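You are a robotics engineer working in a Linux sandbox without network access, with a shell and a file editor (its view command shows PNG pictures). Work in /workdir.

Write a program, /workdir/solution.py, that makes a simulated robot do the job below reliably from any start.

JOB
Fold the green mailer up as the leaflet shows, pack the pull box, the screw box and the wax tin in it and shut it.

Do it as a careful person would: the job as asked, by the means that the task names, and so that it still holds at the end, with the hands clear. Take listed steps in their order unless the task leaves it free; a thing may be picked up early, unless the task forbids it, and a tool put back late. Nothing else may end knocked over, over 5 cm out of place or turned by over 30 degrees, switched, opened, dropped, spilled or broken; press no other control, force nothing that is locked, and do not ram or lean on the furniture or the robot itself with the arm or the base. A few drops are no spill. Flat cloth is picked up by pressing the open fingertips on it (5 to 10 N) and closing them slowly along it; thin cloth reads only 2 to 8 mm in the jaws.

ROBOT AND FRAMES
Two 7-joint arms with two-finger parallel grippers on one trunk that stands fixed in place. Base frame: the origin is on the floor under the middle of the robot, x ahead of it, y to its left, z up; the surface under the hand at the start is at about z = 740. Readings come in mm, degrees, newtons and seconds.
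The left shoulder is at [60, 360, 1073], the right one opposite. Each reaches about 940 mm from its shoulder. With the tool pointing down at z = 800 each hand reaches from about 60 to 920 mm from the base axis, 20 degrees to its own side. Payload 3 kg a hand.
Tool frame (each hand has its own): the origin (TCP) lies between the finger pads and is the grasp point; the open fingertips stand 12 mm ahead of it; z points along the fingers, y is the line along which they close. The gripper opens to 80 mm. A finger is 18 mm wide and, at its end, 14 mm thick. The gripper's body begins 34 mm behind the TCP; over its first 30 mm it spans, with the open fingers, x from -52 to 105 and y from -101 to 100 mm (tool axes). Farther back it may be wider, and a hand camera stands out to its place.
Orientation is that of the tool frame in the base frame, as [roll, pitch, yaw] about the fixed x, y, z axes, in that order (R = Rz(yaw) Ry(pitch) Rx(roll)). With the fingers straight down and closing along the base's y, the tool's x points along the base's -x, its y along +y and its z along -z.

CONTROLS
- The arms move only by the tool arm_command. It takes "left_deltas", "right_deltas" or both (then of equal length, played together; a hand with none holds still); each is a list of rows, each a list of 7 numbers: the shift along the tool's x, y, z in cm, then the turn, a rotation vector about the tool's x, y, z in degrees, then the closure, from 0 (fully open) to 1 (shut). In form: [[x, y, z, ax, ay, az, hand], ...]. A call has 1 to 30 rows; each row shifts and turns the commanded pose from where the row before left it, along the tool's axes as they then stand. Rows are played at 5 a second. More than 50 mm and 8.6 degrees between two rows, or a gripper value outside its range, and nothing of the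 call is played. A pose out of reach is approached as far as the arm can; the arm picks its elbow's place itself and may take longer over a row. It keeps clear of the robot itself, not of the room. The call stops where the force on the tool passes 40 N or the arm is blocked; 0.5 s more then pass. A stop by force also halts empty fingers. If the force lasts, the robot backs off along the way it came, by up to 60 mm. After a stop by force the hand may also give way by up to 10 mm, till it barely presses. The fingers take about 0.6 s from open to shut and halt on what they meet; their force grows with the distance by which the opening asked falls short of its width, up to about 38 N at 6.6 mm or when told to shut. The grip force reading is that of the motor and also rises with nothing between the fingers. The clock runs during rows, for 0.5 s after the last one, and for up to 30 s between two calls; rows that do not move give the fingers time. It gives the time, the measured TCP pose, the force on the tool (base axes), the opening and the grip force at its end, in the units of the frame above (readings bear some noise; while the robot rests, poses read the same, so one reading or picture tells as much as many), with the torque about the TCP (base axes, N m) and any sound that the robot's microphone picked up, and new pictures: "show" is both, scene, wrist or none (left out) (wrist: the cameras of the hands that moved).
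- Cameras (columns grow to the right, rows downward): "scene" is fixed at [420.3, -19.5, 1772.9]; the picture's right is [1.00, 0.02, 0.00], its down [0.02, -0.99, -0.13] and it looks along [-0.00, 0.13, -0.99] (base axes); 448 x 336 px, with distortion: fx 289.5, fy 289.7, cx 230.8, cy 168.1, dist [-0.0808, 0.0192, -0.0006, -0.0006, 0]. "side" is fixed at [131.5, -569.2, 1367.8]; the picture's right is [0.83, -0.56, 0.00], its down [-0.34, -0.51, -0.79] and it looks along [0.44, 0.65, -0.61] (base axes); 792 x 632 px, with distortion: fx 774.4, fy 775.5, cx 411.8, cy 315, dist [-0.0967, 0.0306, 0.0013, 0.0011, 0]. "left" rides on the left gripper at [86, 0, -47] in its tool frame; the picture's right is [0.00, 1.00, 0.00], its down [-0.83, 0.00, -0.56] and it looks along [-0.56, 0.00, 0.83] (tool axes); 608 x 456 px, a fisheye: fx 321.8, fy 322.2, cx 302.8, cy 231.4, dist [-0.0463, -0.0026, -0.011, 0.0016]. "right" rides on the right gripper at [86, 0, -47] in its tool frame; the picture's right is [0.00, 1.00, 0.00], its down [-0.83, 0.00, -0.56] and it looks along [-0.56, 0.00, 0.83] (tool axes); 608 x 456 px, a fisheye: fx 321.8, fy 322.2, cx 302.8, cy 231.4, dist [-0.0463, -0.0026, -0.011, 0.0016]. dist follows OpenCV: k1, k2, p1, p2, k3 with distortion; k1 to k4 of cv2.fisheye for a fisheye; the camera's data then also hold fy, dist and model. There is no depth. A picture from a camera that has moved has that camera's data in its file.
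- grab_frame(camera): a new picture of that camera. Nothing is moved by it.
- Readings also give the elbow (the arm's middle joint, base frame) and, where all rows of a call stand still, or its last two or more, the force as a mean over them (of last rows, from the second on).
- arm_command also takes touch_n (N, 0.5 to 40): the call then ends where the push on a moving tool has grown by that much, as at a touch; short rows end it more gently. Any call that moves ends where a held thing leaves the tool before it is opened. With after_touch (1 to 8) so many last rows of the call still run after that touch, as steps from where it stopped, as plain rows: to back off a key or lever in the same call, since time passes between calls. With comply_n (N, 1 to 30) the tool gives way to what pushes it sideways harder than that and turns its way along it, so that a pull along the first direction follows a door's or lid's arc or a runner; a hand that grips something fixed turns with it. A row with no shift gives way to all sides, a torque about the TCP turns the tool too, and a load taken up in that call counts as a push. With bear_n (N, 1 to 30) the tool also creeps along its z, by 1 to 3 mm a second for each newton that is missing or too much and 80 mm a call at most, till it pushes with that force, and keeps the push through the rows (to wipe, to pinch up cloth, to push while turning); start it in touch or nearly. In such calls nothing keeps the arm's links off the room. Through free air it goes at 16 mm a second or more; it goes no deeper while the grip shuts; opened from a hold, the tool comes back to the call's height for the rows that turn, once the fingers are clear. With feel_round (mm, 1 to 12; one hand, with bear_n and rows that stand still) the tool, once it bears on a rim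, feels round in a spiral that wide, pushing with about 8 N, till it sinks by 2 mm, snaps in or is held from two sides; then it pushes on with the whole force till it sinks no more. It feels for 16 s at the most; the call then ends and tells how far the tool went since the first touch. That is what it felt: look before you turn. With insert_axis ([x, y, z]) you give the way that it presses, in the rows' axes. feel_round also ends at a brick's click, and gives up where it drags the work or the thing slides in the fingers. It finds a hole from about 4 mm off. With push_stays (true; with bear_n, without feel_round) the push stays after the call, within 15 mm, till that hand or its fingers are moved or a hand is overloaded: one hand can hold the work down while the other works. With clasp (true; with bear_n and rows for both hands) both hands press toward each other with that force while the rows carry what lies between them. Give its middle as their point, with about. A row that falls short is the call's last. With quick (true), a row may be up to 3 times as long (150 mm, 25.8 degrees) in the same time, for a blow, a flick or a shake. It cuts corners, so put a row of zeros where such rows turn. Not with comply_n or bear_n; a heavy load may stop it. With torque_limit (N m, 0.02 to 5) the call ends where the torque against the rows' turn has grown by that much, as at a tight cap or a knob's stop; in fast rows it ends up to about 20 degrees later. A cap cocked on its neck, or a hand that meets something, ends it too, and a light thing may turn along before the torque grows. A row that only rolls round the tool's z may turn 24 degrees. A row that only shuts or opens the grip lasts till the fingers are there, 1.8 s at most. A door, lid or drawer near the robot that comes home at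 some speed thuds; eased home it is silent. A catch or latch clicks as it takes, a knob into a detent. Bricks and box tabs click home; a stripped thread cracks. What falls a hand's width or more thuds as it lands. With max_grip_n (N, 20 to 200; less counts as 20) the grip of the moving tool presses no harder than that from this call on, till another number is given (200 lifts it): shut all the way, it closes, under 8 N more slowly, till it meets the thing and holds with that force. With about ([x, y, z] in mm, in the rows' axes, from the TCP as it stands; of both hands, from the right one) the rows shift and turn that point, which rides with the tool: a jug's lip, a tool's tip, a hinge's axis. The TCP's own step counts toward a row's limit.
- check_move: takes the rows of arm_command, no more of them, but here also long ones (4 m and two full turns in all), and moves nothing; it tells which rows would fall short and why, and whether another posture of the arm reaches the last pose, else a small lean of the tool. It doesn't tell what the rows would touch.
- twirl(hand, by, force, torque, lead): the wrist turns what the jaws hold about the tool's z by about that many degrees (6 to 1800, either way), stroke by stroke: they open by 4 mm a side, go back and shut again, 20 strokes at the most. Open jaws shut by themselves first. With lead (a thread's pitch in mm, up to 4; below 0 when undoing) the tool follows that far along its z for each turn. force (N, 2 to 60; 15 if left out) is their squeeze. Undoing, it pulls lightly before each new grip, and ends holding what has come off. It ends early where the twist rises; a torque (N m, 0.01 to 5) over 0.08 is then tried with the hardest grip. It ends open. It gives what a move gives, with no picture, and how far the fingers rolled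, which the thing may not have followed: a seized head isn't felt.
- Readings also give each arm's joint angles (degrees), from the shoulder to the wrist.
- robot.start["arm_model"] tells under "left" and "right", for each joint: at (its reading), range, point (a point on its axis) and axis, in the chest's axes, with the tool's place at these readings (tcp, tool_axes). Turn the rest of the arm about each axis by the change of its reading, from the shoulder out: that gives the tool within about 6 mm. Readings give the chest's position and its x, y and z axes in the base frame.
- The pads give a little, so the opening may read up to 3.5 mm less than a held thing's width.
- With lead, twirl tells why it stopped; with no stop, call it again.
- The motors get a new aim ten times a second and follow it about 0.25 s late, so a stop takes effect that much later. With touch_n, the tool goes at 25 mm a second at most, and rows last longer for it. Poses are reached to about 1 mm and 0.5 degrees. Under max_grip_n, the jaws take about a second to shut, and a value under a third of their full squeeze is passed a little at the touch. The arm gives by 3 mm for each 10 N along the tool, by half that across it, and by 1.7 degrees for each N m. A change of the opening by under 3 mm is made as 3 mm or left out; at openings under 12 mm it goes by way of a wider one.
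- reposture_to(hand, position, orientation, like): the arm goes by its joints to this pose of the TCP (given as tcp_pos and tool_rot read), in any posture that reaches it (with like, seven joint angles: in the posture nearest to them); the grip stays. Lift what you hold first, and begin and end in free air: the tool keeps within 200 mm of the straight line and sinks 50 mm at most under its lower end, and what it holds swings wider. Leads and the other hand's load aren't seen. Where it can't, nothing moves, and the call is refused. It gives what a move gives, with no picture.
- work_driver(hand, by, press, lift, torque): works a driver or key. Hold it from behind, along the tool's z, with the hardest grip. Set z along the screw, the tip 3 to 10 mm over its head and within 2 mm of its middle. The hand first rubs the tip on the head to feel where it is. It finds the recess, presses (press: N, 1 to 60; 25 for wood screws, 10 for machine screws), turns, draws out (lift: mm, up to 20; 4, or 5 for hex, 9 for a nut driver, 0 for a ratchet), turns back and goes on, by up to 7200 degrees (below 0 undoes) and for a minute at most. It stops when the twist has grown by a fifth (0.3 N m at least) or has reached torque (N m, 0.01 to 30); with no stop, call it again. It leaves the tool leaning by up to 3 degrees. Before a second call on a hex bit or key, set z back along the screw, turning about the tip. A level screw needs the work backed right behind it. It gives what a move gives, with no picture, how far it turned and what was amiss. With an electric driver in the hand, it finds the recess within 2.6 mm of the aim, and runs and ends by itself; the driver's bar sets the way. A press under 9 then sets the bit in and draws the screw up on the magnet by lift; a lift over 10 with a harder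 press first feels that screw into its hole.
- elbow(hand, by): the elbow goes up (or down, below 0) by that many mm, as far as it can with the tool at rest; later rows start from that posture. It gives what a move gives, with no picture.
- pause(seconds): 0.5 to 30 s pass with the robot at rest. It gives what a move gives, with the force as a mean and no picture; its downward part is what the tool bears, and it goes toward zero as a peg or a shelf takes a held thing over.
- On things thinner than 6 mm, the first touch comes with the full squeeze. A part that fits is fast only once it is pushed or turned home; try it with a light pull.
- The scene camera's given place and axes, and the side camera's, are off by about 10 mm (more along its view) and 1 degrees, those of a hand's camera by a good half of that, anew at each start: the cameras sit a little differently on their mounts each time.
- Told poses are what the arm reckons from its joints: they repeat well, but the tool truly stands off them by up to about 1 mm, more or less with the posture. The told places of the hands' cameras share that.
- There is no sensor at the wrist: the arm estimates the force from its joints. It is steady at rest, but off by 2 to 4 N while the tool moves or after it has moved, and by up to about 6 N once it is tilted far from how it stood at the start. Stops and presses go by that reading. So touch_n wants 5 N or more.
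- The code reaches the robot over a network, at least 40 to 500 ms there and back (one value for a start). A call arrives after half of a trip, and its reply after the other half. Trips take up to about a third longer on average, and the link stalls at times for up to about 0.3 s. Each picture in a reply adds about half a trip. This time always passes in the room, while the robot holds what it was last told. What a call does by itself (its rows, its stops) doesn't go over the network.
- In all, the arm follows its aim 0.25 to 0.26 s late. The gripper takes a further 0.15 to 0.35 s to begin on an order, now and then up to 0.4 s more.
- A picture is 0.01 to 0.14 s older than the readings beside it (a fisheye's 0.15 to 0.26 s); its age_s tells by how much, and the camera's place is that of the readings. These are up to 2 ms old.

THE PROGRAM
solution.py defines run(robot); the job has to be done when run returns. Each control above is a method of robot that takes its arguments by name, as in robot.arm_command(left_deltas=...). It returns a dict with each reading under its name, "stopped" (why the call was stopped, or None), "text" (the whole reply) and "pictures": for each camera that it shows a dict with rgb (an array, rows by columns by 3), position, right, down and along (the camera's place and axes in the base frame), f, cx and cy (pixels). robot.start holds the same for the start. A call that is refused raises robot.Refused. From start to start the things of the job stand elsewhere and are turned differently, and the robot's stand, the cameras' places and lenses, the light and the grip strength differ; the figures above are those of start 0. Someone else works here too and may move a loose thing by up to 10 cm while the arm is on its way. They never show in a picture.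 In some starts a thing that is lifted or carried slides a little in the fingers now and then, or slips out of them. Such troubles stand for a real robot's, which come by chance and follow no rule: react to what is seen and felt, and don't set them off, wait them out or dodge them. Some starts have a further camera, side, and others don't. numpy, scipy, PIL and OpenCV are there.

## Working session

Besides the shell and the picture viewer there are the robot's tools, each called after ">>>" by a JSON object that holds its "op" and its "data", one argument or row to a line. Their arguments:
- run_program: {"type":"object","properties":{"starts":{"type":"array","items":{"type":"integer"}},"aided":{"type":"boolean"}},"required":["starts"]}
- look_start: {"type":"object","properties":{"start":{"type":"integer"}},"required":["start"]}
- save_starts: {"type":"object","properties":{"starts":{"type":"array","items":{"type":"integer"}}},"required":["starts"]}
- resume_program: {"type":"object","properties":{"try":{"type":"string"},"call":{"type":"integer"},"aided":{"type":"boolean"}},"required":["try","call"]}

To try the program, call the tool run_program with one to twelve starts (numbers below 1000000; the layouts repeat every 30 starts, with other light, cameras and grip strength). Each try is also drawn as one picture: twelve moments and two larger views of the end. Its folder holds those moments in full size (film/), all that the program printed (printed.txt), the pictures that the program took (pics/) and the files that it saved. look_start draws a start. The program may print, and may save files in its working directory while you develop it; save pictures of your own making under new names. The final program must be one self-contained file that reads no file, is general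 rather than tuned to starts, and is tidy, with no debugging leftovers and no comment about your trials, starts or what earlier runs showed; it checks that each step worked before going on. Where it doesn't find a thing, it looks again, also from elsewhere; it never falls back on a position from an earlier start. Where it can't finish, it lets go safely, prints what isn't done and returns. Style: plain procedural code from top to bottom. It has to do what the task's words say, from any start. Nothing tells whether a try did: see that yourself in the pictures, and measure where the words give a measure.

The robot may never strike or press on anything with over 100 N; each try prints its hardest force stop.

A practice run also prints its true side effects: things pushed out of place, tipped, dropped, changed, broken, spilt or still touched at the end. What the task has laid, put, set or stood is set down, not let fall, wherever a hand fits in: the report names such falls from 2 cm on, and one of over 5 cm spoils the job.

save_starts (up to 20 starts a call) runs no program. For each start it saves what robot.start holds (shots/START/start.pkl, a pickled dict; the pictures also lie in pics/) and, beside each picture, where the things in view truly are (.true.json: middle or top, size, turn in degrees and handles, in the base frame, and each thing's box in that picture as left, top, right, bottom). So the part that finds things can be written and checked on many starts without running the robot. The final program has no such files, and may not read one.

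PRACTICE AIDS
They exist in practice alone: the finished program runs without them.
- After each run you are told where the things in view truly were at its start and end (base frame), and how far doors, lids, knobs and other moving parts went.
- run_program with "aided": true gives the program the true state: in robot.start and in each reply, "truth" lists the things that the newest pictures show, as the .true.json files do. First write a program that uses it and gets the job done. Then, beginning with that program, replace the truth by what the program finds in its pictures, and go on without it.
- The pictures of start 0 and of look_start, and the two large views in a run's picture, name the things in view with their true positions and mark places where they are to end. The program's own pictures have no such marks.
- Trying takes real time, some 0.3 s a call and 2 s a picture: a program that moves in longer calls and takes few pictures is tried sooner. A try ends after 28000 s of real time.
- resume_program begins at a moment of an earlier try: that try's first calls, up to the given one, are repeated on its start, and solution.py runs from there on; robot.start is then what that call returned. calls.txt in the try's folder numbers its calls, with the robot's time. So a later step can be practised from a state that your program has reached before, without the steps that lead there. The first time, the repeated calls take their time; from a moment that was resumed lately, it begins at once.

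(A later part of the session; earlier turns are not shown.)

```bash
cd /workdir; awk '/^== 1 /{p=1} p' runs/044_start0/log.txt | cut -c1-200 | head -150
```

```text
== 1 148.4
  fit v16 q=1.02 (371.0,56.3,-13.7)  | (371,56,741,-14,t0) 
  162 square_blank:724 l(-81.8,161.5,24.5) w0.0 F2 r(81.2,-160.9,24.1) w0.0 F3 (371,56,741,-14,t0) 
  165 square_blank:725 l(-73.2,152.1,12.6) w0.0 F2 r(73.5,-152.6,12.6) w0.0 F2 (371,56,741,-14,t0) 
  170 square_blank:732 l(-73.3,152.6,12.7) w0.0 F2 r(73.7,-152.5,12.3) w0.0 F1 (436,0,742,-1,t0) 
  172 square_blank:733 l(-80.0,159.0,24.3) w0.0 F2 r(80.0,-159.6,23.9) w0.0 F3 (436,0,742,-1,t0) 
  174 look:437 r(80.2,-159.6,24.2) w0.0 F2 (436,0,742,-1,t0) 
  175 look:437 r(80.2,-159.8,24.3) w0.0 F3 (436,0,742,-1,t0) 
  177 look:437 r(79.9,-159.4,24.4) w0.0 F3 (436,0,742,-1,t0) 
  fit v18 q=1.02 (436.2,-0.0,-0.8)  | (436,0,742,-1,t0) 
== 2 183.1
  193 lift_front_edge:754 l(79.0,-45.2,24.9) w72.0 F1 r(-86.7,-61.9,24.0) w76.0 F2 (436,0,742,-1,t0) 
  195 lift_front_edge:756 l(79.9,-44.9,17.1) w72.0 F11 r(-87.1,-61.7,24.3) w76.0 F2 (437,0,742,-1,t0) 
  197 lift_front_edge:757 l(80.0,-44.9,17.1) w72.0 F11 r(-83.1,-61.9,15.2) w76.0 F3 (437,0,742,-1,t0) 
  198 lift_front_edge:759 l(82.5,-45.4,17.1) w72.0 F8 r(-73.0,-62.6,14.2) w77.0 F8 (440,0,742,-1,t0) 
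  200 lift_front_edge:762 l(82.5,-45.4,17.1) w72.0 F8 r(-72.8,-62.4,13.8) w77.1 F13 (440,0,742,-1,t0) 
  206 lift_front_edge:763 l(83.1,-45.2,17.5) w72.0 F9 r(-49.3,-62.4,99.3) w77.0 F8 (448,0,768,-1,t27) front=7 back=27
  210 lift_front_edge:763 l(82.7,-45.2,17.5) w72.0 F9 r(-24.6,-62.3,132.2) w76.9 F7 (456,0,779,-1,t41) front=7 back=40
  215 lift_front_edge:764 l(82.7,-45.2,17.5) w72.0 F9 r(-24.5,-62.3,132.3) w76.9 F7 (456,0,779,-1,t41) front=7 back=41
  220 lift_front_edge:765 l(82.2,-45.3,17.3) w72.0 F9 r(-95.0,-62.4,67.6) w76.0 F3 (443,0,758,-1,t16) back=16
  224 fork_front_edge:773 l(81.3,-45.2,17.5) w72.0 F9 r(-35.8,-61.9,143.1) w40.1 F3 (459,-1,784,-1,t48) front=3 back=48
  225 fork_front_edge:774 l(81.3,-45.2,17.5) w72.0 F9 r(-37.9,-62.1,136.6) w40.1 F3 (458,-1,783,-1,t46) front=3 back=46
  226 fork_front_edge:775 l(81.3,-45.2,17.4) w72.0 F8 r(-38.3,-62.0,136.8) w2.6 F4 (463,-1,787,-1,t53) front=3 back=52
  228 bend_back_wall:795 l(79.4,-44.6,30.7) w72.0 F2 r(-38.0,-62.1,136.9) w2.6 F3 (466,0,790,0,t49) front=5 back=44 lid=5
  231 bend_back_wall:796 l(79.5,185.7,230.0) w72.0 F2 r(-38.1,-61.9,137.1) w2.6 F2 (467,0,790,0,t49) front=6 back=43
  232 carry_to:786 l(108.5,184.4,230.3) w72.0 F2 r(-37.5,-62.1,137.1) w2.6 F3 (443,0,791,0,t47) front=7 back=40
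  232 bend_back_wall:804 r(-37.4,-61.9,137.1) w2.6 F3 (443,0,791,0,t47) front=7 back=40
  234 bend_back_wall:804 r(-38.3,-62.1,136.8) w2.6 F2 (443,0,792,0,t46) front=8 back=40
  236 bend_back_wall:804 r(-38.4,-62.3,136.8) w2.6 F2 (443,0,792,0,t46) front=8 back=40
  238 bend_back_wall:805 l(179.8,46.3,25.7) w66.0 F2 r(-38.5,-62.2,136.8) w2.6 F3 (443,0,792,0,t46) front=8 back=40 lid=6
  240 bend_back_wall:806 l(179.8,46.8,17.1) w66.0 F10 r(-38.1,-62.1,136.5) w2.6 F5 (443,0,791,0,t46) front=7 back=38 lid=9
  243 bend_back_wall:807 l(180.2,46.8,17.1) w66.0 F10 r(99.7,-61.8,166.0) w2.6 F15 (488,0,798,0,t97) front=10 back=96
  245 bend_back_wall:808 l(180.2,46.7,29.4) w66.0 F6 r(100.9,-61.4,166.1) w2.6 F12 (487,0,798,1,t98) front=8 back=98 LOW=2
  248 bend_back_wall:809 r(101.4,-60.4,165.9) w2.6 F11 (487,1,797,1,t98) front=7 back=98 LOW=-2
  249 bend_back_wall:812 r(114.7,-60.5,163.0) w2.6 F12 (492,0,797,1,t103) front=7 back=103
  249 bend_back_wall:812 r(129.1,-61.1,158.3) w2.6 F12 (497,0,795,1,t108) front=6 back=108
  250 bend_back_wall:812 r(140.1,-61.7,148.8) w2.6 F4 (495,-1,792,1,t118) front=2 back=118
  251 bend_back_wall:812 r(152.0,-62.3,139.7) w2.6 F4 (498,-2,789,1,t124) back=124
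  252 bend_back_wall:812 r(161.5,-62.0,132.7) w2.6 F4 (502,-1,786,1,t130) front=-3 back=129
  252 bend_back_wall:812 r(170.3,-61.8,125.1) w2.6 F3 (506,-1,782,1,t135) front=-6 back=134
  253 bend_back_wall:812 r(178.2,-61.8,118.5) w2.8 F8 (509,-1,780,1,t139) front=-8 back=137 lid=2 ROW=-2
  274 bend_back_wall:813 r(178.3,-61.9,118.3) w2.8 F8 (509,-1,780,1,t139) front=-8 back=137 lid=2 ROW=-2
  278 bend_back_wall:814 r(-38.0,-62.8,137.3) w2.6 F4 (437,-2,787,0,t54) back=68
  279 carry_to:786 r(-38.5,-62.4,137.3) w2.6 F2 (467,-2,787,0,t54) back=68
  281 bend_back_wall:816 r(-86.3,-61.7,45.0) w2.6 F5 (444,-1,742,0,t0) front=52 back=68
  282 carry_to:786 r(-86.0,-62.0,45.3) w2.6 F3 (454,-1,742,0,t0) front=53 back=68
  284 bend_back_wall:818 r(-55.2,-61.6,56.1) w2.6 F4 (453,-1,741,0,t0) front=88 back=69
  286 bend_back_wall:820 r(-54.9,-61.9,55.9) w39.6 F1 (478,1,741,5,t0) front=43 back=70
  289 bend_back_wall:821 r(-92.0,-62.1,153.9) w39.6 F3 (478,1,741,5,t0) front=43 back=70
  292 look:437 r(-92.1,-62.2,153.6) w39.6 F2 (478,1,741,5,t0) front=43 back=70
  293 look:437 r(-92.1,-62.1,153.6) w39.6 F2 (478,1,741,5,t0) front=43 back=70
  fit v20 q=1.02 (478.2,0.9,5.1) back=69 front=41 lid=0 flap=1 | (478,1,741,5,t0) 
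== 3 298.5
  304 bend_front_wall:836 l(11.6,88.1,22.4) w80.0 F2 (478,1,741,5,t0) front=43 back=70
  306 bend_front_wall:837 l(11.7,88.4,15.3) w80.0 F17 (478,1,741,5,t0) front=43 back=70
  309 bend_front_wall:838 l(11.8,88.3,15.3) w80.0 F17 (478,1,741,5,t0) front=43 back=70
  310 bend_front_wall:838 l(11.9,88.3,15.3) w80.0 F16 (478,1,741,5,t0) front=43 back=70
  313 bend_front_wall:839 l(12.0,88.3,15.3) w80.0 F16 r(-107.6,-42.3,24.0) w49.6 F4 (478,1,741,5,t0) front=43 back=70
  315 bend_front_wall:840 l(12.9,87.5,15.4) w80.0 F15 r(-45.7,-41.4,55.9) w49.8 F4 (481,1,741,6,t0) front=116 back=70
  318 bend_front_wall:841 l(13.2,87.5,15.4) w80.0 F14 r(-22.7,-41.1,37.4) w49.4 F18 (481,1,741,6,t0) front=147 back=70 LFE=-27 RFE=-27
  338 bend_front_wall:842 l(13.3,87.4,15.4) w80.0 F14 r(-20.9,-41.2,35.0) w49.5 F9 (482,1,741,6,t0) front=151 back=70 LFE=-44 RFE=-44
  342 bend_front_wall:843 l(13.3,87.4,15.4) w80.0 F14 r(-150.6,-42.5,59.5) w49.6 F3 (482,1,741,6,t0) front=90 back=70 LFE=-23 RFE=-23
  344 bend_front_wall:844 l(13.3,87.4,15.4) w80.0 F14 r(-140.3,-69.4,199.1) w49.6 F3 (482,1,741,6,t0) front=90 back=70 LFE=-23 RFE=-23
  345 bend_front_wall:845 l(11.5,87.6,23.6) w80.0 F3 r(-140.2,-69.5,199.3) w49.6 F3 (481,1,742,6,t0) front=90 back=70 LFE=-23 RFE=-23
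  348 bend_front_wall:846 l(1.1,158.3,243.2) w80.0 F2 r(-140.0,-69.5,199.1) w49.6 F1 (481,1,742,6,t0) front=90 LFE=-23 RFE=-23
  348 look:437 r(-140.1,-69.5,199.3) w49.6 F2 (481,1,742,6,t0) front=90 LFE=-23 RFE=-23
  351 look:437 r(-140.2,-69.4,199.3) w49.6 F2 (481,1,742,6,t0) front=90 LFE=-23 RFE=-23
  fit v22 q=1.01 (481.1,0.4,6.1) back=69 lid=0 flap=1 front=90 LFE=-24 RFE=-23 | (481,1,742,6,t0) LFE=-23 RFE=-23
== 4 357.9
  363 take_front_wall:860 r(-66.9,-64.5,96.5) w39.6 F2 (481,1,742,6,t0) front=90 back=70 LFE=-23 RFE=-23
  364 take_front_wall:861 r(-61.2,-63.5,46.5) w39.6 F1 (481,1,742,6,t0) front=90 back=70 LFE=-23 RFE=-23
  366 take_front_wall:862 r(-56.7,-63.9,46.7) w2.8 F2 (481,1,742,6,t0) front=90 back=70 LFE=-23 RFE=-23
  366 take_front_wall:863 r(-56.7,-63.8,46.7) w2.8 F2 (481,1,742,6,t0) front=90 back=70 LFE=-23 RFE=-23
  368 take_front_wall:865 r(-56.4,-63.7,46.6) w2.8 F8 (481,1,741,6,t0) front=90 back=70 LFE=-23 RFE=-23
  368 look:437 r(-56.3,-63.7,46.6) w2.8 F7 (481,1,741,6,t0) front=90 back=70 LFE=-23 RFE=-23
  369 look:438 r(-56.3,-63.6,46.5) w2.8 F6 (481,1,741,6,t0) front=90 back=70 LFE=-23 RFE=-23
  fit v23 q=1.01 (481.0,1.3,6.2) back=69 lid=0 flap=-0 LFE=-24 RFE=-23 | (481,1,741,6,t0) front=90 back=70 LFE=-23 RFE=-23
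  372 fold_ears:888 r(-56.4,-64.4,46.5) w2.8 F6 (481,1,741,6,t0) front=90 back=70 LFE=-23 RFE=-23
  373 fold_ears:888 r(-56.4,-64.4,46.5) w2.8 F7 (481,1,741,6,t0) front=90 back=70 LFE=-23 RFE=-23
  375 fold_ears:889 l(-98.6,132.0,44.0) w36.0 F1 r(-56.4,-64.4,46.5) w2.8 F6 (481,1,741,6,t0) front=90 back=70 LFE=-23 RFE=-23
  381 fold_ears:890 l(-22.5,90.8,44.3) w35.9 F0 r(-56.4,-64.4,46.5) w2.8 F7 (482,1,742,6,t0) front=90 back=70 LFE=146 RFE=-23
  401 fold_ears:891 l(-22.5,90.5,44.3) w36.0 F1 r(-56.6,-64.3,46.5) w2.8 F7 (481,1,741,6,t0) front=90 back=70 LFE=145 RFE=-23
  404 fold_ears:892 l(-19.9,188.3,82.7) w36.0 F4 r(-56.5,-64.3,46.5) w2.8 F7 (481,1,741,6,t0) front=90 back=70 LFE=86 RFE=-23
  408 fold_ears:894 l(100.3,144.1,41.6) w0.0 F4 r(-56.5,-64.3,46.4) w2.8 F8 (481,1,741,6,t0) front=90 back=70 RFE=-23
  412 fold_ears:896 l(12.4,106.5,42.4) w0.0 F3 r(-56.8,-64.2,46.3) w2.8 F6 (481,1,742,6,t0) front=90 back=80 LFE=86 LBE=90 RFE=-23
  414 fold_ears:897 l(39.8,181.0,50.7) w0.0 F4 r(-56.8,-64.2,46.3) w2.8 F9 (481,1,742,6,t0) front=90 LFE=86 LBE=44 RFE=-23
  418 fold_ears:898 l(32.9,175.6,40.8) w36.0 F3 r(-56.6,-64.0,46.3) w2.8 F6 (481,1,742,6,t0) front=90 LFE=86 LBE=44 RFE=-23
  422 fold_ears:899 l(20.1,86.9,41.8) w36.0 F2 r(-56.4,-64.0,46.2) w2.8 F7 (481,1,741,6,t0) front=90 back=73 LFE=86 LBE=135 RFE=-23
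  442 fold_ears:900 l(20.1,86.9,42.0) w36.0 F2 r(-56.1,-64.0,45.6) w2.8 F8 (482,1,742,6,t0) front=90 back=68 LFE=86 LBE=131 RFE=-23
  445 fold_ears:901 l(8.0,207.5,105.6) w36.0 F3 r(-56.2,-63.7,45.5) w2.8 F6 (482,2,741,6,t0) front=90 back=65 LBE=62 RFE=-23
  448 raise_side:919 l(6.9,207.1,200.9) w36.0 F3 r(-56.2,-63.7,45.5) w2.8 F6 (481,2,741,6,t0) front=90 back=65 LFE=86 RFE=-23
  450 raise_side:919 l(-10.0,219.7,200.1) w36.0 F1 r(-56.2,-63.7,45.5) w2.8 F6 (481,2,742,6,t0) front=90 back=65 LFE=86 RFE=-23
  452 raise_side:919 l(-10.1,219.4,200.3) w0.0 F2 r(-56.2,-63.6,45.5) w2.8 F5 (481,2,741,6,t0) front=90 back=65 LFE=86 RFE=-23
  453 raise_side:920 l(-32.3,234.0,17.0) w0.0 F3 r(-37.1,-64.8,78.6) w2.8 F2 (484,1,759,6,t18) front=90 back=66 LFE=86 RFE=-23
  457 raise_side:921 l(-31.8,196.1,63.9) w0.0 F4 r(-56.2,-65.0,45.9) w2.8 F4 (482,0,742,6,t0) front=90 back=66 LFE=86 LBE=62 LOW=28 LWT=9 LIW=8 RFE=-23
  462 raise_side:923 l(-5.9,132.3,115.7) w0.0 F2 r(-56.5,-64.9,45.8) w2.8 F6 (481,1,742,6,t0) front=90 LFE=88 LBE=82 LOW=74 LWT=6 LIW=5 RFE=-23
  464 roll_side:954 l(-5.3,152.7,99.9) w50.3 F3 r(-56.5,-65.1,45.8) w2.8 F5 (481,0,742,6,t0) front=90 LFE=89 LBE=83 LOW=76 LWT=5 LIW=4 RFE=-23
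  468 roll_side:955 l(-6.1,87.0,78.5) w50.5 F4 r(-56.6,-64.9,45.8) w2.8 F2 (481,1,742,6,t0) front=90 back=66 LFE=90 LBE=97 LOW=90 LWT=47 LIW=13 RFE=-23
  470 roll_side:956 l(-6.0,81.7,66.4) w50.4 F2 r(-56.5,-65.3,45.8) w2.8 F4 (481,0,741,6,t0) front=90 back=66 LFE=90 LBE=101 LOW=90 LWT=59 LIW=22 RFE=-23
  471 push_back_wall:930 l(-6.1,81.4,66.2) w50.4 F2 r(-56.7,-65.5,46.1) w2.8 F3 (481,0,742,6,t0) front=90 back=66 LFE=90 LBE=101 LOW=90 LWT=59 LIW=22 RFE=-23
  473 push_back_wall:931 l(-6.1,81.2,66.1) w50.4 F2 r(-56.8,-65.1,46.4) w60.3 F2 (481,0,741,6,t0) front=90 back=66 LFE=90 LBE=101 LOW=90 LWT=59 LIW=23 RFE=-23
  474 push_back_wall:932 l(-6.1,80.9,66.0) w50.5 F3 r(-56.9,-64.5,116.0) w60.3 F3 (481,-1,741,6,t0) front=90 back=66 LFE=90 LBE=100 LOW=90 LWT=58 LIW=23 RFE=-23
  477 push_back_wall:933 l(-6.3,80.6,66.1) w50.6 F4 r(125.3,-49.9,202.0) w60.3 F2 (480,-1,741,6,t0) front=90 back=66 LFE=90 LBE=100 LOW=90 LWT=58 LIW=23
  481 push_back_wall:934 l(-6.2,80.7,65.9) w50.5 F3 r(17.9,-49.8,211.4) w60.3 F3 (479,-2,741,5,t0) front=90 back=91 lid=2 LFE=90 LBE=90 LOW=90 LWT=61 LIW=21
  485 roll_side:963 l(-5.8,77.7,36.9) w37.8 F3 r(18.0,-49.8,211.4) w60.3 F2 (478,0,741,5,t0) front=90 back=90 lid=2 LFE=89 LBE=89 LOW=89 LWT=98 LIW=45
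  486 roll_side:966 l(-5.4,80.5,34.7) w30.0 F2 r(18.0,-49.8,211.5) w60.4 F3 (479,1,741,5,t0) front=90 back=90 lid=2 LFE=89 LBE=90 LOW=89 LWT=98 LIW=54
  TEXT 489.1 stopped in row 4 (left hand): the held thing left the tool; the commanded pose is now the measured one
  489 roll_side:966 l(-6.1,83.2,31.0) w24.5 F1 r(18.0,-49.9,211.5) w60.3 F2 (480,1,741,6,t0) front=90 back=91 lid=2 LFE=89 LBE=89 LOW=89 LWT=82 LIW=80
  490 roll_side:966 l(-6.1,83.4,28.9) w24.3 F2 r(18.0,-49.8,211.5) w60.3 F2 (480,1,741,6,t0) front=90 back=91 lid=2 LFE=89 LBE=90 LOW=89 LWT=86 LIW=77
  492 roll_side:966 l(-6.0,83.0,27.7) w24.6 F6 r(17.9,-49.8,211.6) w60.3 F3 (480,-2,741,6,t0) front=90 back=91 lid=2 LFE=89 LBE=90 LOW=89 LWT=87 LIW=77
  493 roll_side:966 l(-5.1,85.4,28.2) w19.6 F4 r(17.9,-49.9,211.6) w60.3 F3 (481,1,741,6,t0) front=90 back=91 lid=2 LFE=89 LBE=90 LOW=89 LWT=82 LIW=85
  495 roll_side:966 l(-5.1,89.3,29.5) w9.0 F10 r(17.9,-49.8,211.6) w60.4 F3 (482,0,742,6,t0) front=90 back=91 lid=2 LFE=90 LBE=90 LOW=90 LWT=70 LIW=110
  496 roll_side:967 l(-5.2,89.3,29.5) w9.0 F10 r(17.9,-49.8,211.6) w60.3 F3 (482,0,742,6,t0) front=90 back=91 lid=2 LFE=90 LBE=90 LOW=90 LWT=70 LIW=110
  498 roll_side:969 l(-5.6,89.5,29.6) w32.0 F1 r(17.9,-49.8,211.5) w60.3 F3 (481,0,741,6,t0) front=90 back=91 lid=2 LFE=90 LBE=90 LOW=90 LWT=70 LIW=109
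  500 roll_side:970 l(-36.4,220.1,150.1) w32.0 F2 r(18.1,-50.0,211.4) w60.3 F3 (480,0,741,6,t0) back=91 LFE=90 LBE=90 LOW=90 LWT=70 LIW=109
  504 roll_side:972 l(-36.1,219.7,150.0) w32.0 F3 (480,0,741,6,t0) front=90 LFE=90 LBE=90 LOW=90 LWT=70 LIW=109
  fit v25 q=0.95 (480.7,-0.2,5.7) lid=2 flap=1 RFE=-23 | (480,0,741,6,t0) LFE=90 LBE=90 LOW=90 LWT=70 LIW=109 RFE=-23
== 5 512.2
  517 take_front_wall:860 l(-67.2,63.6,96.4) w40.0 F2 (480,0,741,6,t0) front=90 back=91 LFE=90 LBE=90 LOW=90 LWT=70 LIW=109
  519 take_front_wall:861 l(-60.6,63.6,46.6) w40.0 F2 (480,0,741,6,t0) front=90 back=91 LFE=90 LBE=90 LOW=90 LWT=70 LIW=109 RFE=-23
  520 take_front_wall:862 l(-56.7,63.3,47.1) w2.8 F3 (482,1,742,6,t0) front=89 back=91 LFE=89 LBE=89 LOW=87 LWT=62 LIW=88 RFE=-23
  521 take_front_wall:863 l(-56.7,63.3,47.0) w2.8 F2 (482,1,742,6,t0) front=89 back=91 LFE=89 LBE=89 LOW=87 LWT=62 LIW=89 RFE=-23
  522 take_front_wall:865 l(-56.5,63.2,46.9) w2.8 F13 (482,1,741,6,t0) front=89 back=91 LFE=89 LBE=89 LOW=87 LWT=63 LIW=88 RFE=-23
  523 look:437 l(-56.4,62.9,46.9) w2.8 F12 (482,0,742,6,t0) front=89 back=91 LFE=89 LBE=89 LOW=87 LWT=63 LIW=88 RFE=-23
  524 look:438 l(-56.3,62.8,46.8) w2.8 F12 (483,1,742,6,t0) front=89 back=91 LFE=89 LBE=89 LOW=87 LWT=64 LIW=88 RFE=-23
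  fit v26 q=1.03 (483.0,-0.1,6.1) lid=1 flap=2 RFE=-25 | (483,1,741,6,t0) front=89 back=91 LFE=89 LBE=89 LOW=87 LWT=64 LIW=88 RFE=-23
  526 fold_ears:888 l(-58.1,63.2,46.7) w2.8 F10 (483,0,741,6,t0) front=89 back=91 LFE=89 LBE=89 LOW=87 LWT=64 LIW=87 RFE=-23
  527 fold_ears:888 l(-58.2,63.2,46.7) w2.8 F10 (482,0,741,6,t0) front=89 back=90 LFE=89 LBE=89 LOW=87 LWT=64 LIW=87 RFE=-23
  530 fold_ears:889 l(-58.2,63.3,46.7) w2.8 F9 r(-98.6,-132.0,44.1) w36.1 F3 (482,0,741,6,t0) front=89 back=90 LFE=89 LBE=89 LOW=88 LWT=64 LIW=87 RFE=-23
  535 fold_ears:890 l(-58.1,63.6,46.7) w2.8 F9 r(-22.1,-90.8,44.5) w36.0 F2 (483,1,742,6,t0) front=89 LFE=89 LBE=89 LOW=88 LWT=65 LIW=86 RFE=144
  556 fold_ears:891 l(-58.3,64.1,46.1) w2.8 F12 r(-22.1,-90.9,44.4) w36.1 F2 (482,1,741,6,t0) front=89 LFE=89 LBE=89 LOW=88 LWT=69 LIW=83 RFE=142
  558 fold_ears:892 l(-58.2,63.9,46.1) w2.8 F8 r(-20.0,-187.9,81.7) w36.1 F2 (482,1,741,6,t0) front=89 LFE=89 LBE=89 LOW=88 LWT=69 LIW=83 RFE=84
  563 fold_ears:894 l(-58.3,63.8,46.0) w2.8 F8 r(100.2,-144.0,41.3) w0.0 F1 (482,1,741,6,t0) front=89 LFE=89 LBE=89 LOW=88 LWT=69 LIW=83
  566 fold_ears:896 l(-58.3,63.6,46.0) w2.8 F7 r(12.0,-106.2,41.6) w0.0 F3 (482,1,742,6,t0) front=89 LFE=89 LOW=88 LWT=69 LIW=83 RFE=84 RBE=90
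  568 fold_ears:897 l(-58.2,63.7,46.0) w2.8 F8 r(39.8,-180.8,50.7) w0.0 F2 (482,1,742,6,t0) front=89 LFE=89 LBE=89 LOW=88 LWT=69 LIW=83 RBE=44
  573 fold_ears:898 l(-58.2,63.6,45.9) w2.8 F8 r(32.6,-175.2,40.9) w36.0 F3 (482,1,742,6,t0) front=89 LFE=89 LBE=89 LOW=88 LWT=69 LIW=83 RBE=44
  576 fold_ears:899 l(-58.1,63.7,45.9) w2.8 F8 r(19.9,-86.7,41.0) w35.9 F1 (482,1,742,6,t0) front=89 LFE=89 LBE=89 LOW=88 LWT=69 LIW=83 RFE=84 RBE=145
  596 fold_ears:900 l(-58.2,64.1,45.7) w2.8 F9 r(19.8,-86.8,41.4) w36.0 F1 (483,2,742,7,t0) front=89 LFE=89 LBE=89 LOW=88 LWT=70 LIW=82 RFE=84 RBE=141
  599 fold_ears:901 l(-58.2,63.9,45.6) w2.8 F6 r(7.4,-207.6,105.3) w36.0 F3 (482,1,742,6,t0) front=89 back=85 LFE=89 LBE=89 LOW=88 LWT=70 LIW=82
  600 raise_side:919 l(-58.3,63.8,45.6) w2.8 F3 r(7.1,-207.5,200.3) w36.0 F2 (482,1,742,6,t0) front=89 back=85 LFE=89 LBE=89 LOW=88 LWT=70 LIW=82 RFE=84
  603 raise_side:919 l(-58.3,63.7,45.6) w2.8 F7 r(-10.2,-220.4,200.3) w36.0 F1 (482,1,742,6,t0) front=89 back=85 LFE=89 LBE=89 LOW=88 LWT=70 LIW=82 RFE=84
  605 raise_side:919 l(-58.3,63.7,45.6) w2.8 F9 r(-10.2,-220.4,200.3) w0.0 F1 (482,1,741,6,t0) front=89 back=85 LFE=89 LBE=89 LOW=88 LWT=70 LIW=82 RFE=84
  606 raise_side:920 l(-38.1,63.7,79.1) w2.8 F3 r(-31.9,-234.4,16.1) w0.0 F1 (485,1,759,6,t18) front=89 back=84 LFE=89 LBE=89 LOW=88 LWT=69 LIW=83
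  610 raise_side:921 l(-58.3,64.5,45.7) w2.8 F3 r(-32.1,-196.4,62.9) w0.0 F3 (482,2,742,6,t0) front=89 LFE=89 LBE=89 LOW=88 LWT=69 LIW=83 RFE=84 RBE=82 ROW=26 RWT=9 RIW=8
  614 raise_side:923 l(-58.4,64.4,45.7) w2.8 F5 r(-5.9,-132.6,115.9) w0.0 F1 (482,2,742,6,t0) front=90 LFE=89 LBE=89 LOW=88 LWT=69 LIW=83 RFE=88 ROW=74 RWT=6 RIW=5
  617 roll_side:954 l(-58.5,64.6,45.6) w2.8 F6 r(-5.9,-152.6,100.5) w50.4 F3 (481,2,742,6,t0) front=90 LFE=89 LBE=89 LOW=88 LWT=69 LIW=83 RFE=89 ROW=76 RWT=4 RIW=4
  621 roll_side:955 l(-58.5,64.5,45.6) w2.8 F4 r(-5.7,-87.5,78.4) w50.7 F3 (481,2,742,6,t0) front=90 LFE=89 LOW=88 LWT=69 LIW=83 RFE=90 RBE=90 ROW=90 RWT=46 RIW=12
  623 roll_side:956 l(-58.5,64.7,45.6) w2.8 F7 r(-5.3,-80.8,66.0) w50.6 F3 (481,2,742,6,t0) front=90 LFE=89 LOW=88 LWT=69 LIW=83 RFE=90 RBE=90 ROW=90 RWT=69 RIW=11
  624 leave_front_wall:870 l(-58.8,64.9,46.7) w2.8 F2 r(-5.4,-80.7,65.9) w50.7 F3 (481,2,742,6,t0) front=90 LFE=89 LOW=88 LWT=69 LIW=83 RFE=90 RBE=90 ROW=90 RWT=70 RIW=11
  625 leave_front_wall:871 l(-58.6,63.7,48.2) w39.7 F3 r(-5.2,-80.9,65.9) w50.6 F4 (482,2,741,5,t0) front=90 LFE=89 LOW=87 LWT=67 LIW=80 RFE=90 RBE=90 ROW=90 RWT=70 RIW=10
```

View /workdir/runs/044_start0/film.png

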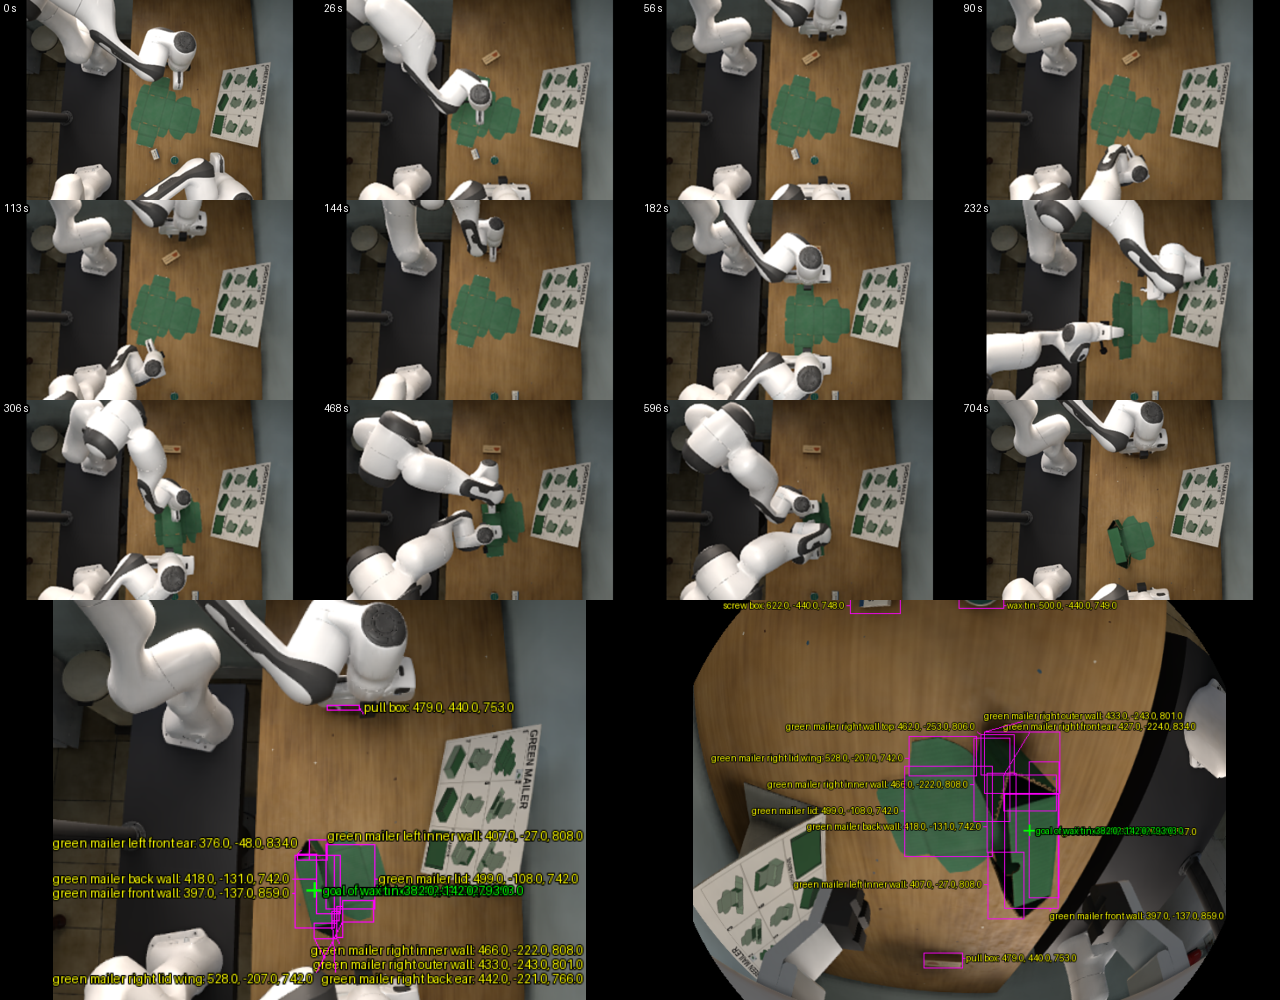

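```bash
cd /workdir; sed -n 19,60p dev/c.py; grep -l -i click runs/*/printed.txt runs/*/log.txt; grep -h -i -B7 -A3 "click" runs/03[0-3]*/printed.txt runs/03[0-3]*/log.txt 2>/dev/null | cut -c1-220 | head -60
```

```text
def push_lid(H, sv):
    p, R, _ = holdpose(sv, dz=3); g = 1 - 60 / 80
    bplay({H: [(p, R, g)] * 4 + [(p + [0, 0, 60], R, None)]}, step=10); s3('let go', H)
    bplay({H: [([-20, 60 * sv, 250], R, None), ([122, 50 * sv, 250], R, None), ([122, 50 * sv, 202], R, None)]}); s3('behind', H)
    bplay({H: [([80, 50 * sv, 210], R, None), ([18, 50 * sv, 212], R, None)]}, step=8); s3('pushed', H); fold(BW=90)
def roll_side(K, H, s, first=True, skip=False):
    k = 'L' if s > 0 else 'R'; fold(**{k + 'ow': 90})
    U = -6
    def over(f, t, o, out=0):
        c = (0, -s * (o / 2 + 7), 12)
        R = sidepose(s, t, 90); h = np.array([U, s * (93.5 - 7 * sind(f / 2)), 61 + 7 * cosd(f / 2)])
        d = np.array([0, -s * sind(f), cosd(f)]); n = np.array([0, s * cosd(f), sind(f)])
        p = touch(h + 44 * d, n, R, c, (9, 7))
        gap = s * (p + R @ [0, s * o / 2, 12])[1] - 95.5 - out
        if gap < 0 and f > 30 or f > 70: p = p + d * gap / sind(f)
        return p, R, 1 - o / 80
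    if not skip:
        bplay({K: [over(-22, 30, 50)]}, step=3); s3('open', K)
        bplay({K: [over(f, 35, 50, 6) for f in range(-15, 66, 10)]}, step=6); s3('f65', K); fold(**{k + 'wt': 50, k + 'iw': 30})
        bplay({K: [over(72, 35, 50, 5), over(80, 35, 50, 2), over(88, 33, 50)]}, step=4); s3('f88', K)
    if first: push_lid(H, -s); s3('switched', K)
    else:
        p, R, _ = holdpose(-s, dz=3); bplay({H: [(p, R, .5)] * 4 + [(p + [0, 0, 60], R, None), (p + [-30, -150 * s, 120], R, None)]}, step=15)
    bplay({K: [over(95, 28, 44), over(100, 24, 38)]}, step=4); s3('f100', K); fold(**{k + 'wt': 90, k + 'iw': 60})
    for fs, t in (((110, 120), 16), ((130, 137), 8), ((144,), 3)):
        bplay({K: [over(f, t, 38) for f in fs]}, step=4); s3(f'f{fs[-1]}', K)
    seat(K, s, U)
def seat(K, s, U):
    R = sidepose(s, 0, 90)
    for w, z in ((30, 34), (24, 29), (24, 25.5)):
        bplay({K: [([U, s * (95.5 - w / 2), z], R, 1 - w / 80)] * 2}, step=2); s1(f'w{w}', K)
    bplay({K: [([U, s * 87, 25.5], R, 1 - 16 / 80)] * 2}); s1('w16', K)
    bplay({K: [([U, s * 90, 25.5], R, 1.)] * 3}); s1('shut', K)
    bplay({K: [([U, s * 90, 25.5], R, .6)] * 3}); s1('opened', K)
    bplay({K: [([U, s * 90, 90], R, .6), ([U - 30, s * 220, 150], R, .6)]}); s3('up', K)
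def take_front(H, sv):
    p, R, _ = holdpose(sv)
    bplay({H: [(p + [-10, 100 * sv, 120], R, .5), (p + [-5, 0, 60], R, None), (p, R, None), (p, R, 1.)]}); wait()
    bplay({H: [holdpose(sv, dz=-3)]}, step=2); s3('taken', H)
runs/030_start2/printed.txt
runs/033_start2/printed.txt
R away e [-0.  -0.7 -0.6] w 60.1 0.0 Fo [0.7 1.3 0. ] ([424.0, 0.0, 741.0], -90.0, 0) FW=88.6 BW=91.0 TF=0.8 Lfe=89.5 Lbe=89.5 Low=89.6 Lwt=80.0 Liw=99.2
     ([424.0, 0.0, 741.0], -90.0, 0) FW=89 BW=91 TF=1 Lfe=90 Lbe=90 Low=90 Lwt=80 Liw=99
['stopped', 'text', 'time_s', 'left_tcp_pos', 'left_tool_rot', 'left_force', 'left_torque', 'left_width', 'left_grip_force', 'left_joint angles', 'left_elbow', 'right_tcp_pos', 'right_tool_rot', 'right_force', 'right_tor
76 [-5.1 92.3 76.2] F [0.4 0.7 0.8] ([424.0, 0.0, 741.0], -90.0, 0) FW=88.6 BW=91.0 Lfe=89.5 Lbe=89.5 Low=89.6 Lwt=80.0 Liw=99.2 Rfe=-33.4
  TEXT heard: click, click
73 [-5.3 92.2 74.7] F [-0.4 -0.7  5.9] ([424.0, 0.0, 741.0], -90.0, 0) FW=88.6 BW=91.0 Lfe=89.5 Lbe=89.5 Low=89.6 Lwt=80.9 Liw=98.3 Rfe=-33.4 heard: click, click
70 [-5.3 92.2 74.5] F [-2.7 -0.8 16.6] ([424.0, 0.0, 741.0], -90.0, 0) FW=88.6 BW=91.0 Lfe=89.5 Lbe=89.5 Low=89.6 Lwt=81.0 Liw=98.3 Rfe=-33.4
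68 [-5.3 91.8 74.4] F [-2.5  0.8 20.5] ([424.0, 0.0, 741.0], -90.0, 0) FW=88.6 BW=91.0 Lfe=89.6 Lbe=89.6 Low=90.0 Lwt=81.4 Liw=97.8 Rfe=-33.4

--
w30 [ -5.9 -80.4  34.2] F [1.2 0.  1.8] ([426.0, 0.0, 741.0], -90.0, 0) FW=89.8 BW=90.2 Rfe=89.4 Rbe=89.4 Row=88.9 Rwt=98.1 Riw=55.3
w24 [ -6.5 -80.9  33. ] F [-1.2  1.5 14.4] ([426.0, 3.0, 741.0], -90.0, 0) FW=89.8 BW=90.2 Rfe=89.5 Rbe=89.5 Row=89.0 Rwt=97.4 Riw=63.2
w24 [ -6.2 -80.7  31.9] F [-2.2  1.  19.3] ([426.0, 3.0, 741.0], -90.0, 0) FW=89.8 BW=90.2 Rfe=89.5 Rbe=89.5 Row=89.0 Rwt=97.3 Riw=63.4
w16 [ -6.  -84.4  31.6] F [ 0.8  2.4 16.1] ([426.0, 0.0, 741.0], -90.0, 0) FW=89.8 BW=90.2 Rfe=89.5 Rbe=89.5 Row=89.4 Rwt=87.1 Riw=77.1
  TEXT heard: click, click
shut [ -5.9 -88.5  28.8] F [ 4.5  1.5 11.1] ([426.0, 2.0, 742.0], -90.0, 0) FW=89.8 BW=90.2 Rfe=89.5 Rbe=89.5 Row=89.7 Rwt=81.0 Riw=99.4 heard: click, click
opened [ -6.3 -88.4  28.8] F [2.6 2.1 0.2] ([425.0, 2.0, 741.0], -90.0, 0) FW=89.8 BW=90.2 Rfe=89.5 Rbe=89.5 Row=89.6 Rwt=81.2 Riw=98.0
up e [ 0.4  1.1 -0.6] w 32.1 0.0 Fo [ 0.7  1.4 -0.4] ([425.0, 2.0, 741.0], -90.0, 0) Rfe=89.5 Rbe=89.5 Row=89.6 Rwt=81.2 Riw=98.0
     ([425.0, 2.0, 741.0], -90.0, 0) Low=90 Lwt=82 Liw=98 Rfe=90 Rbe=90 Row=90 Rwt=81 Riw=98
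```

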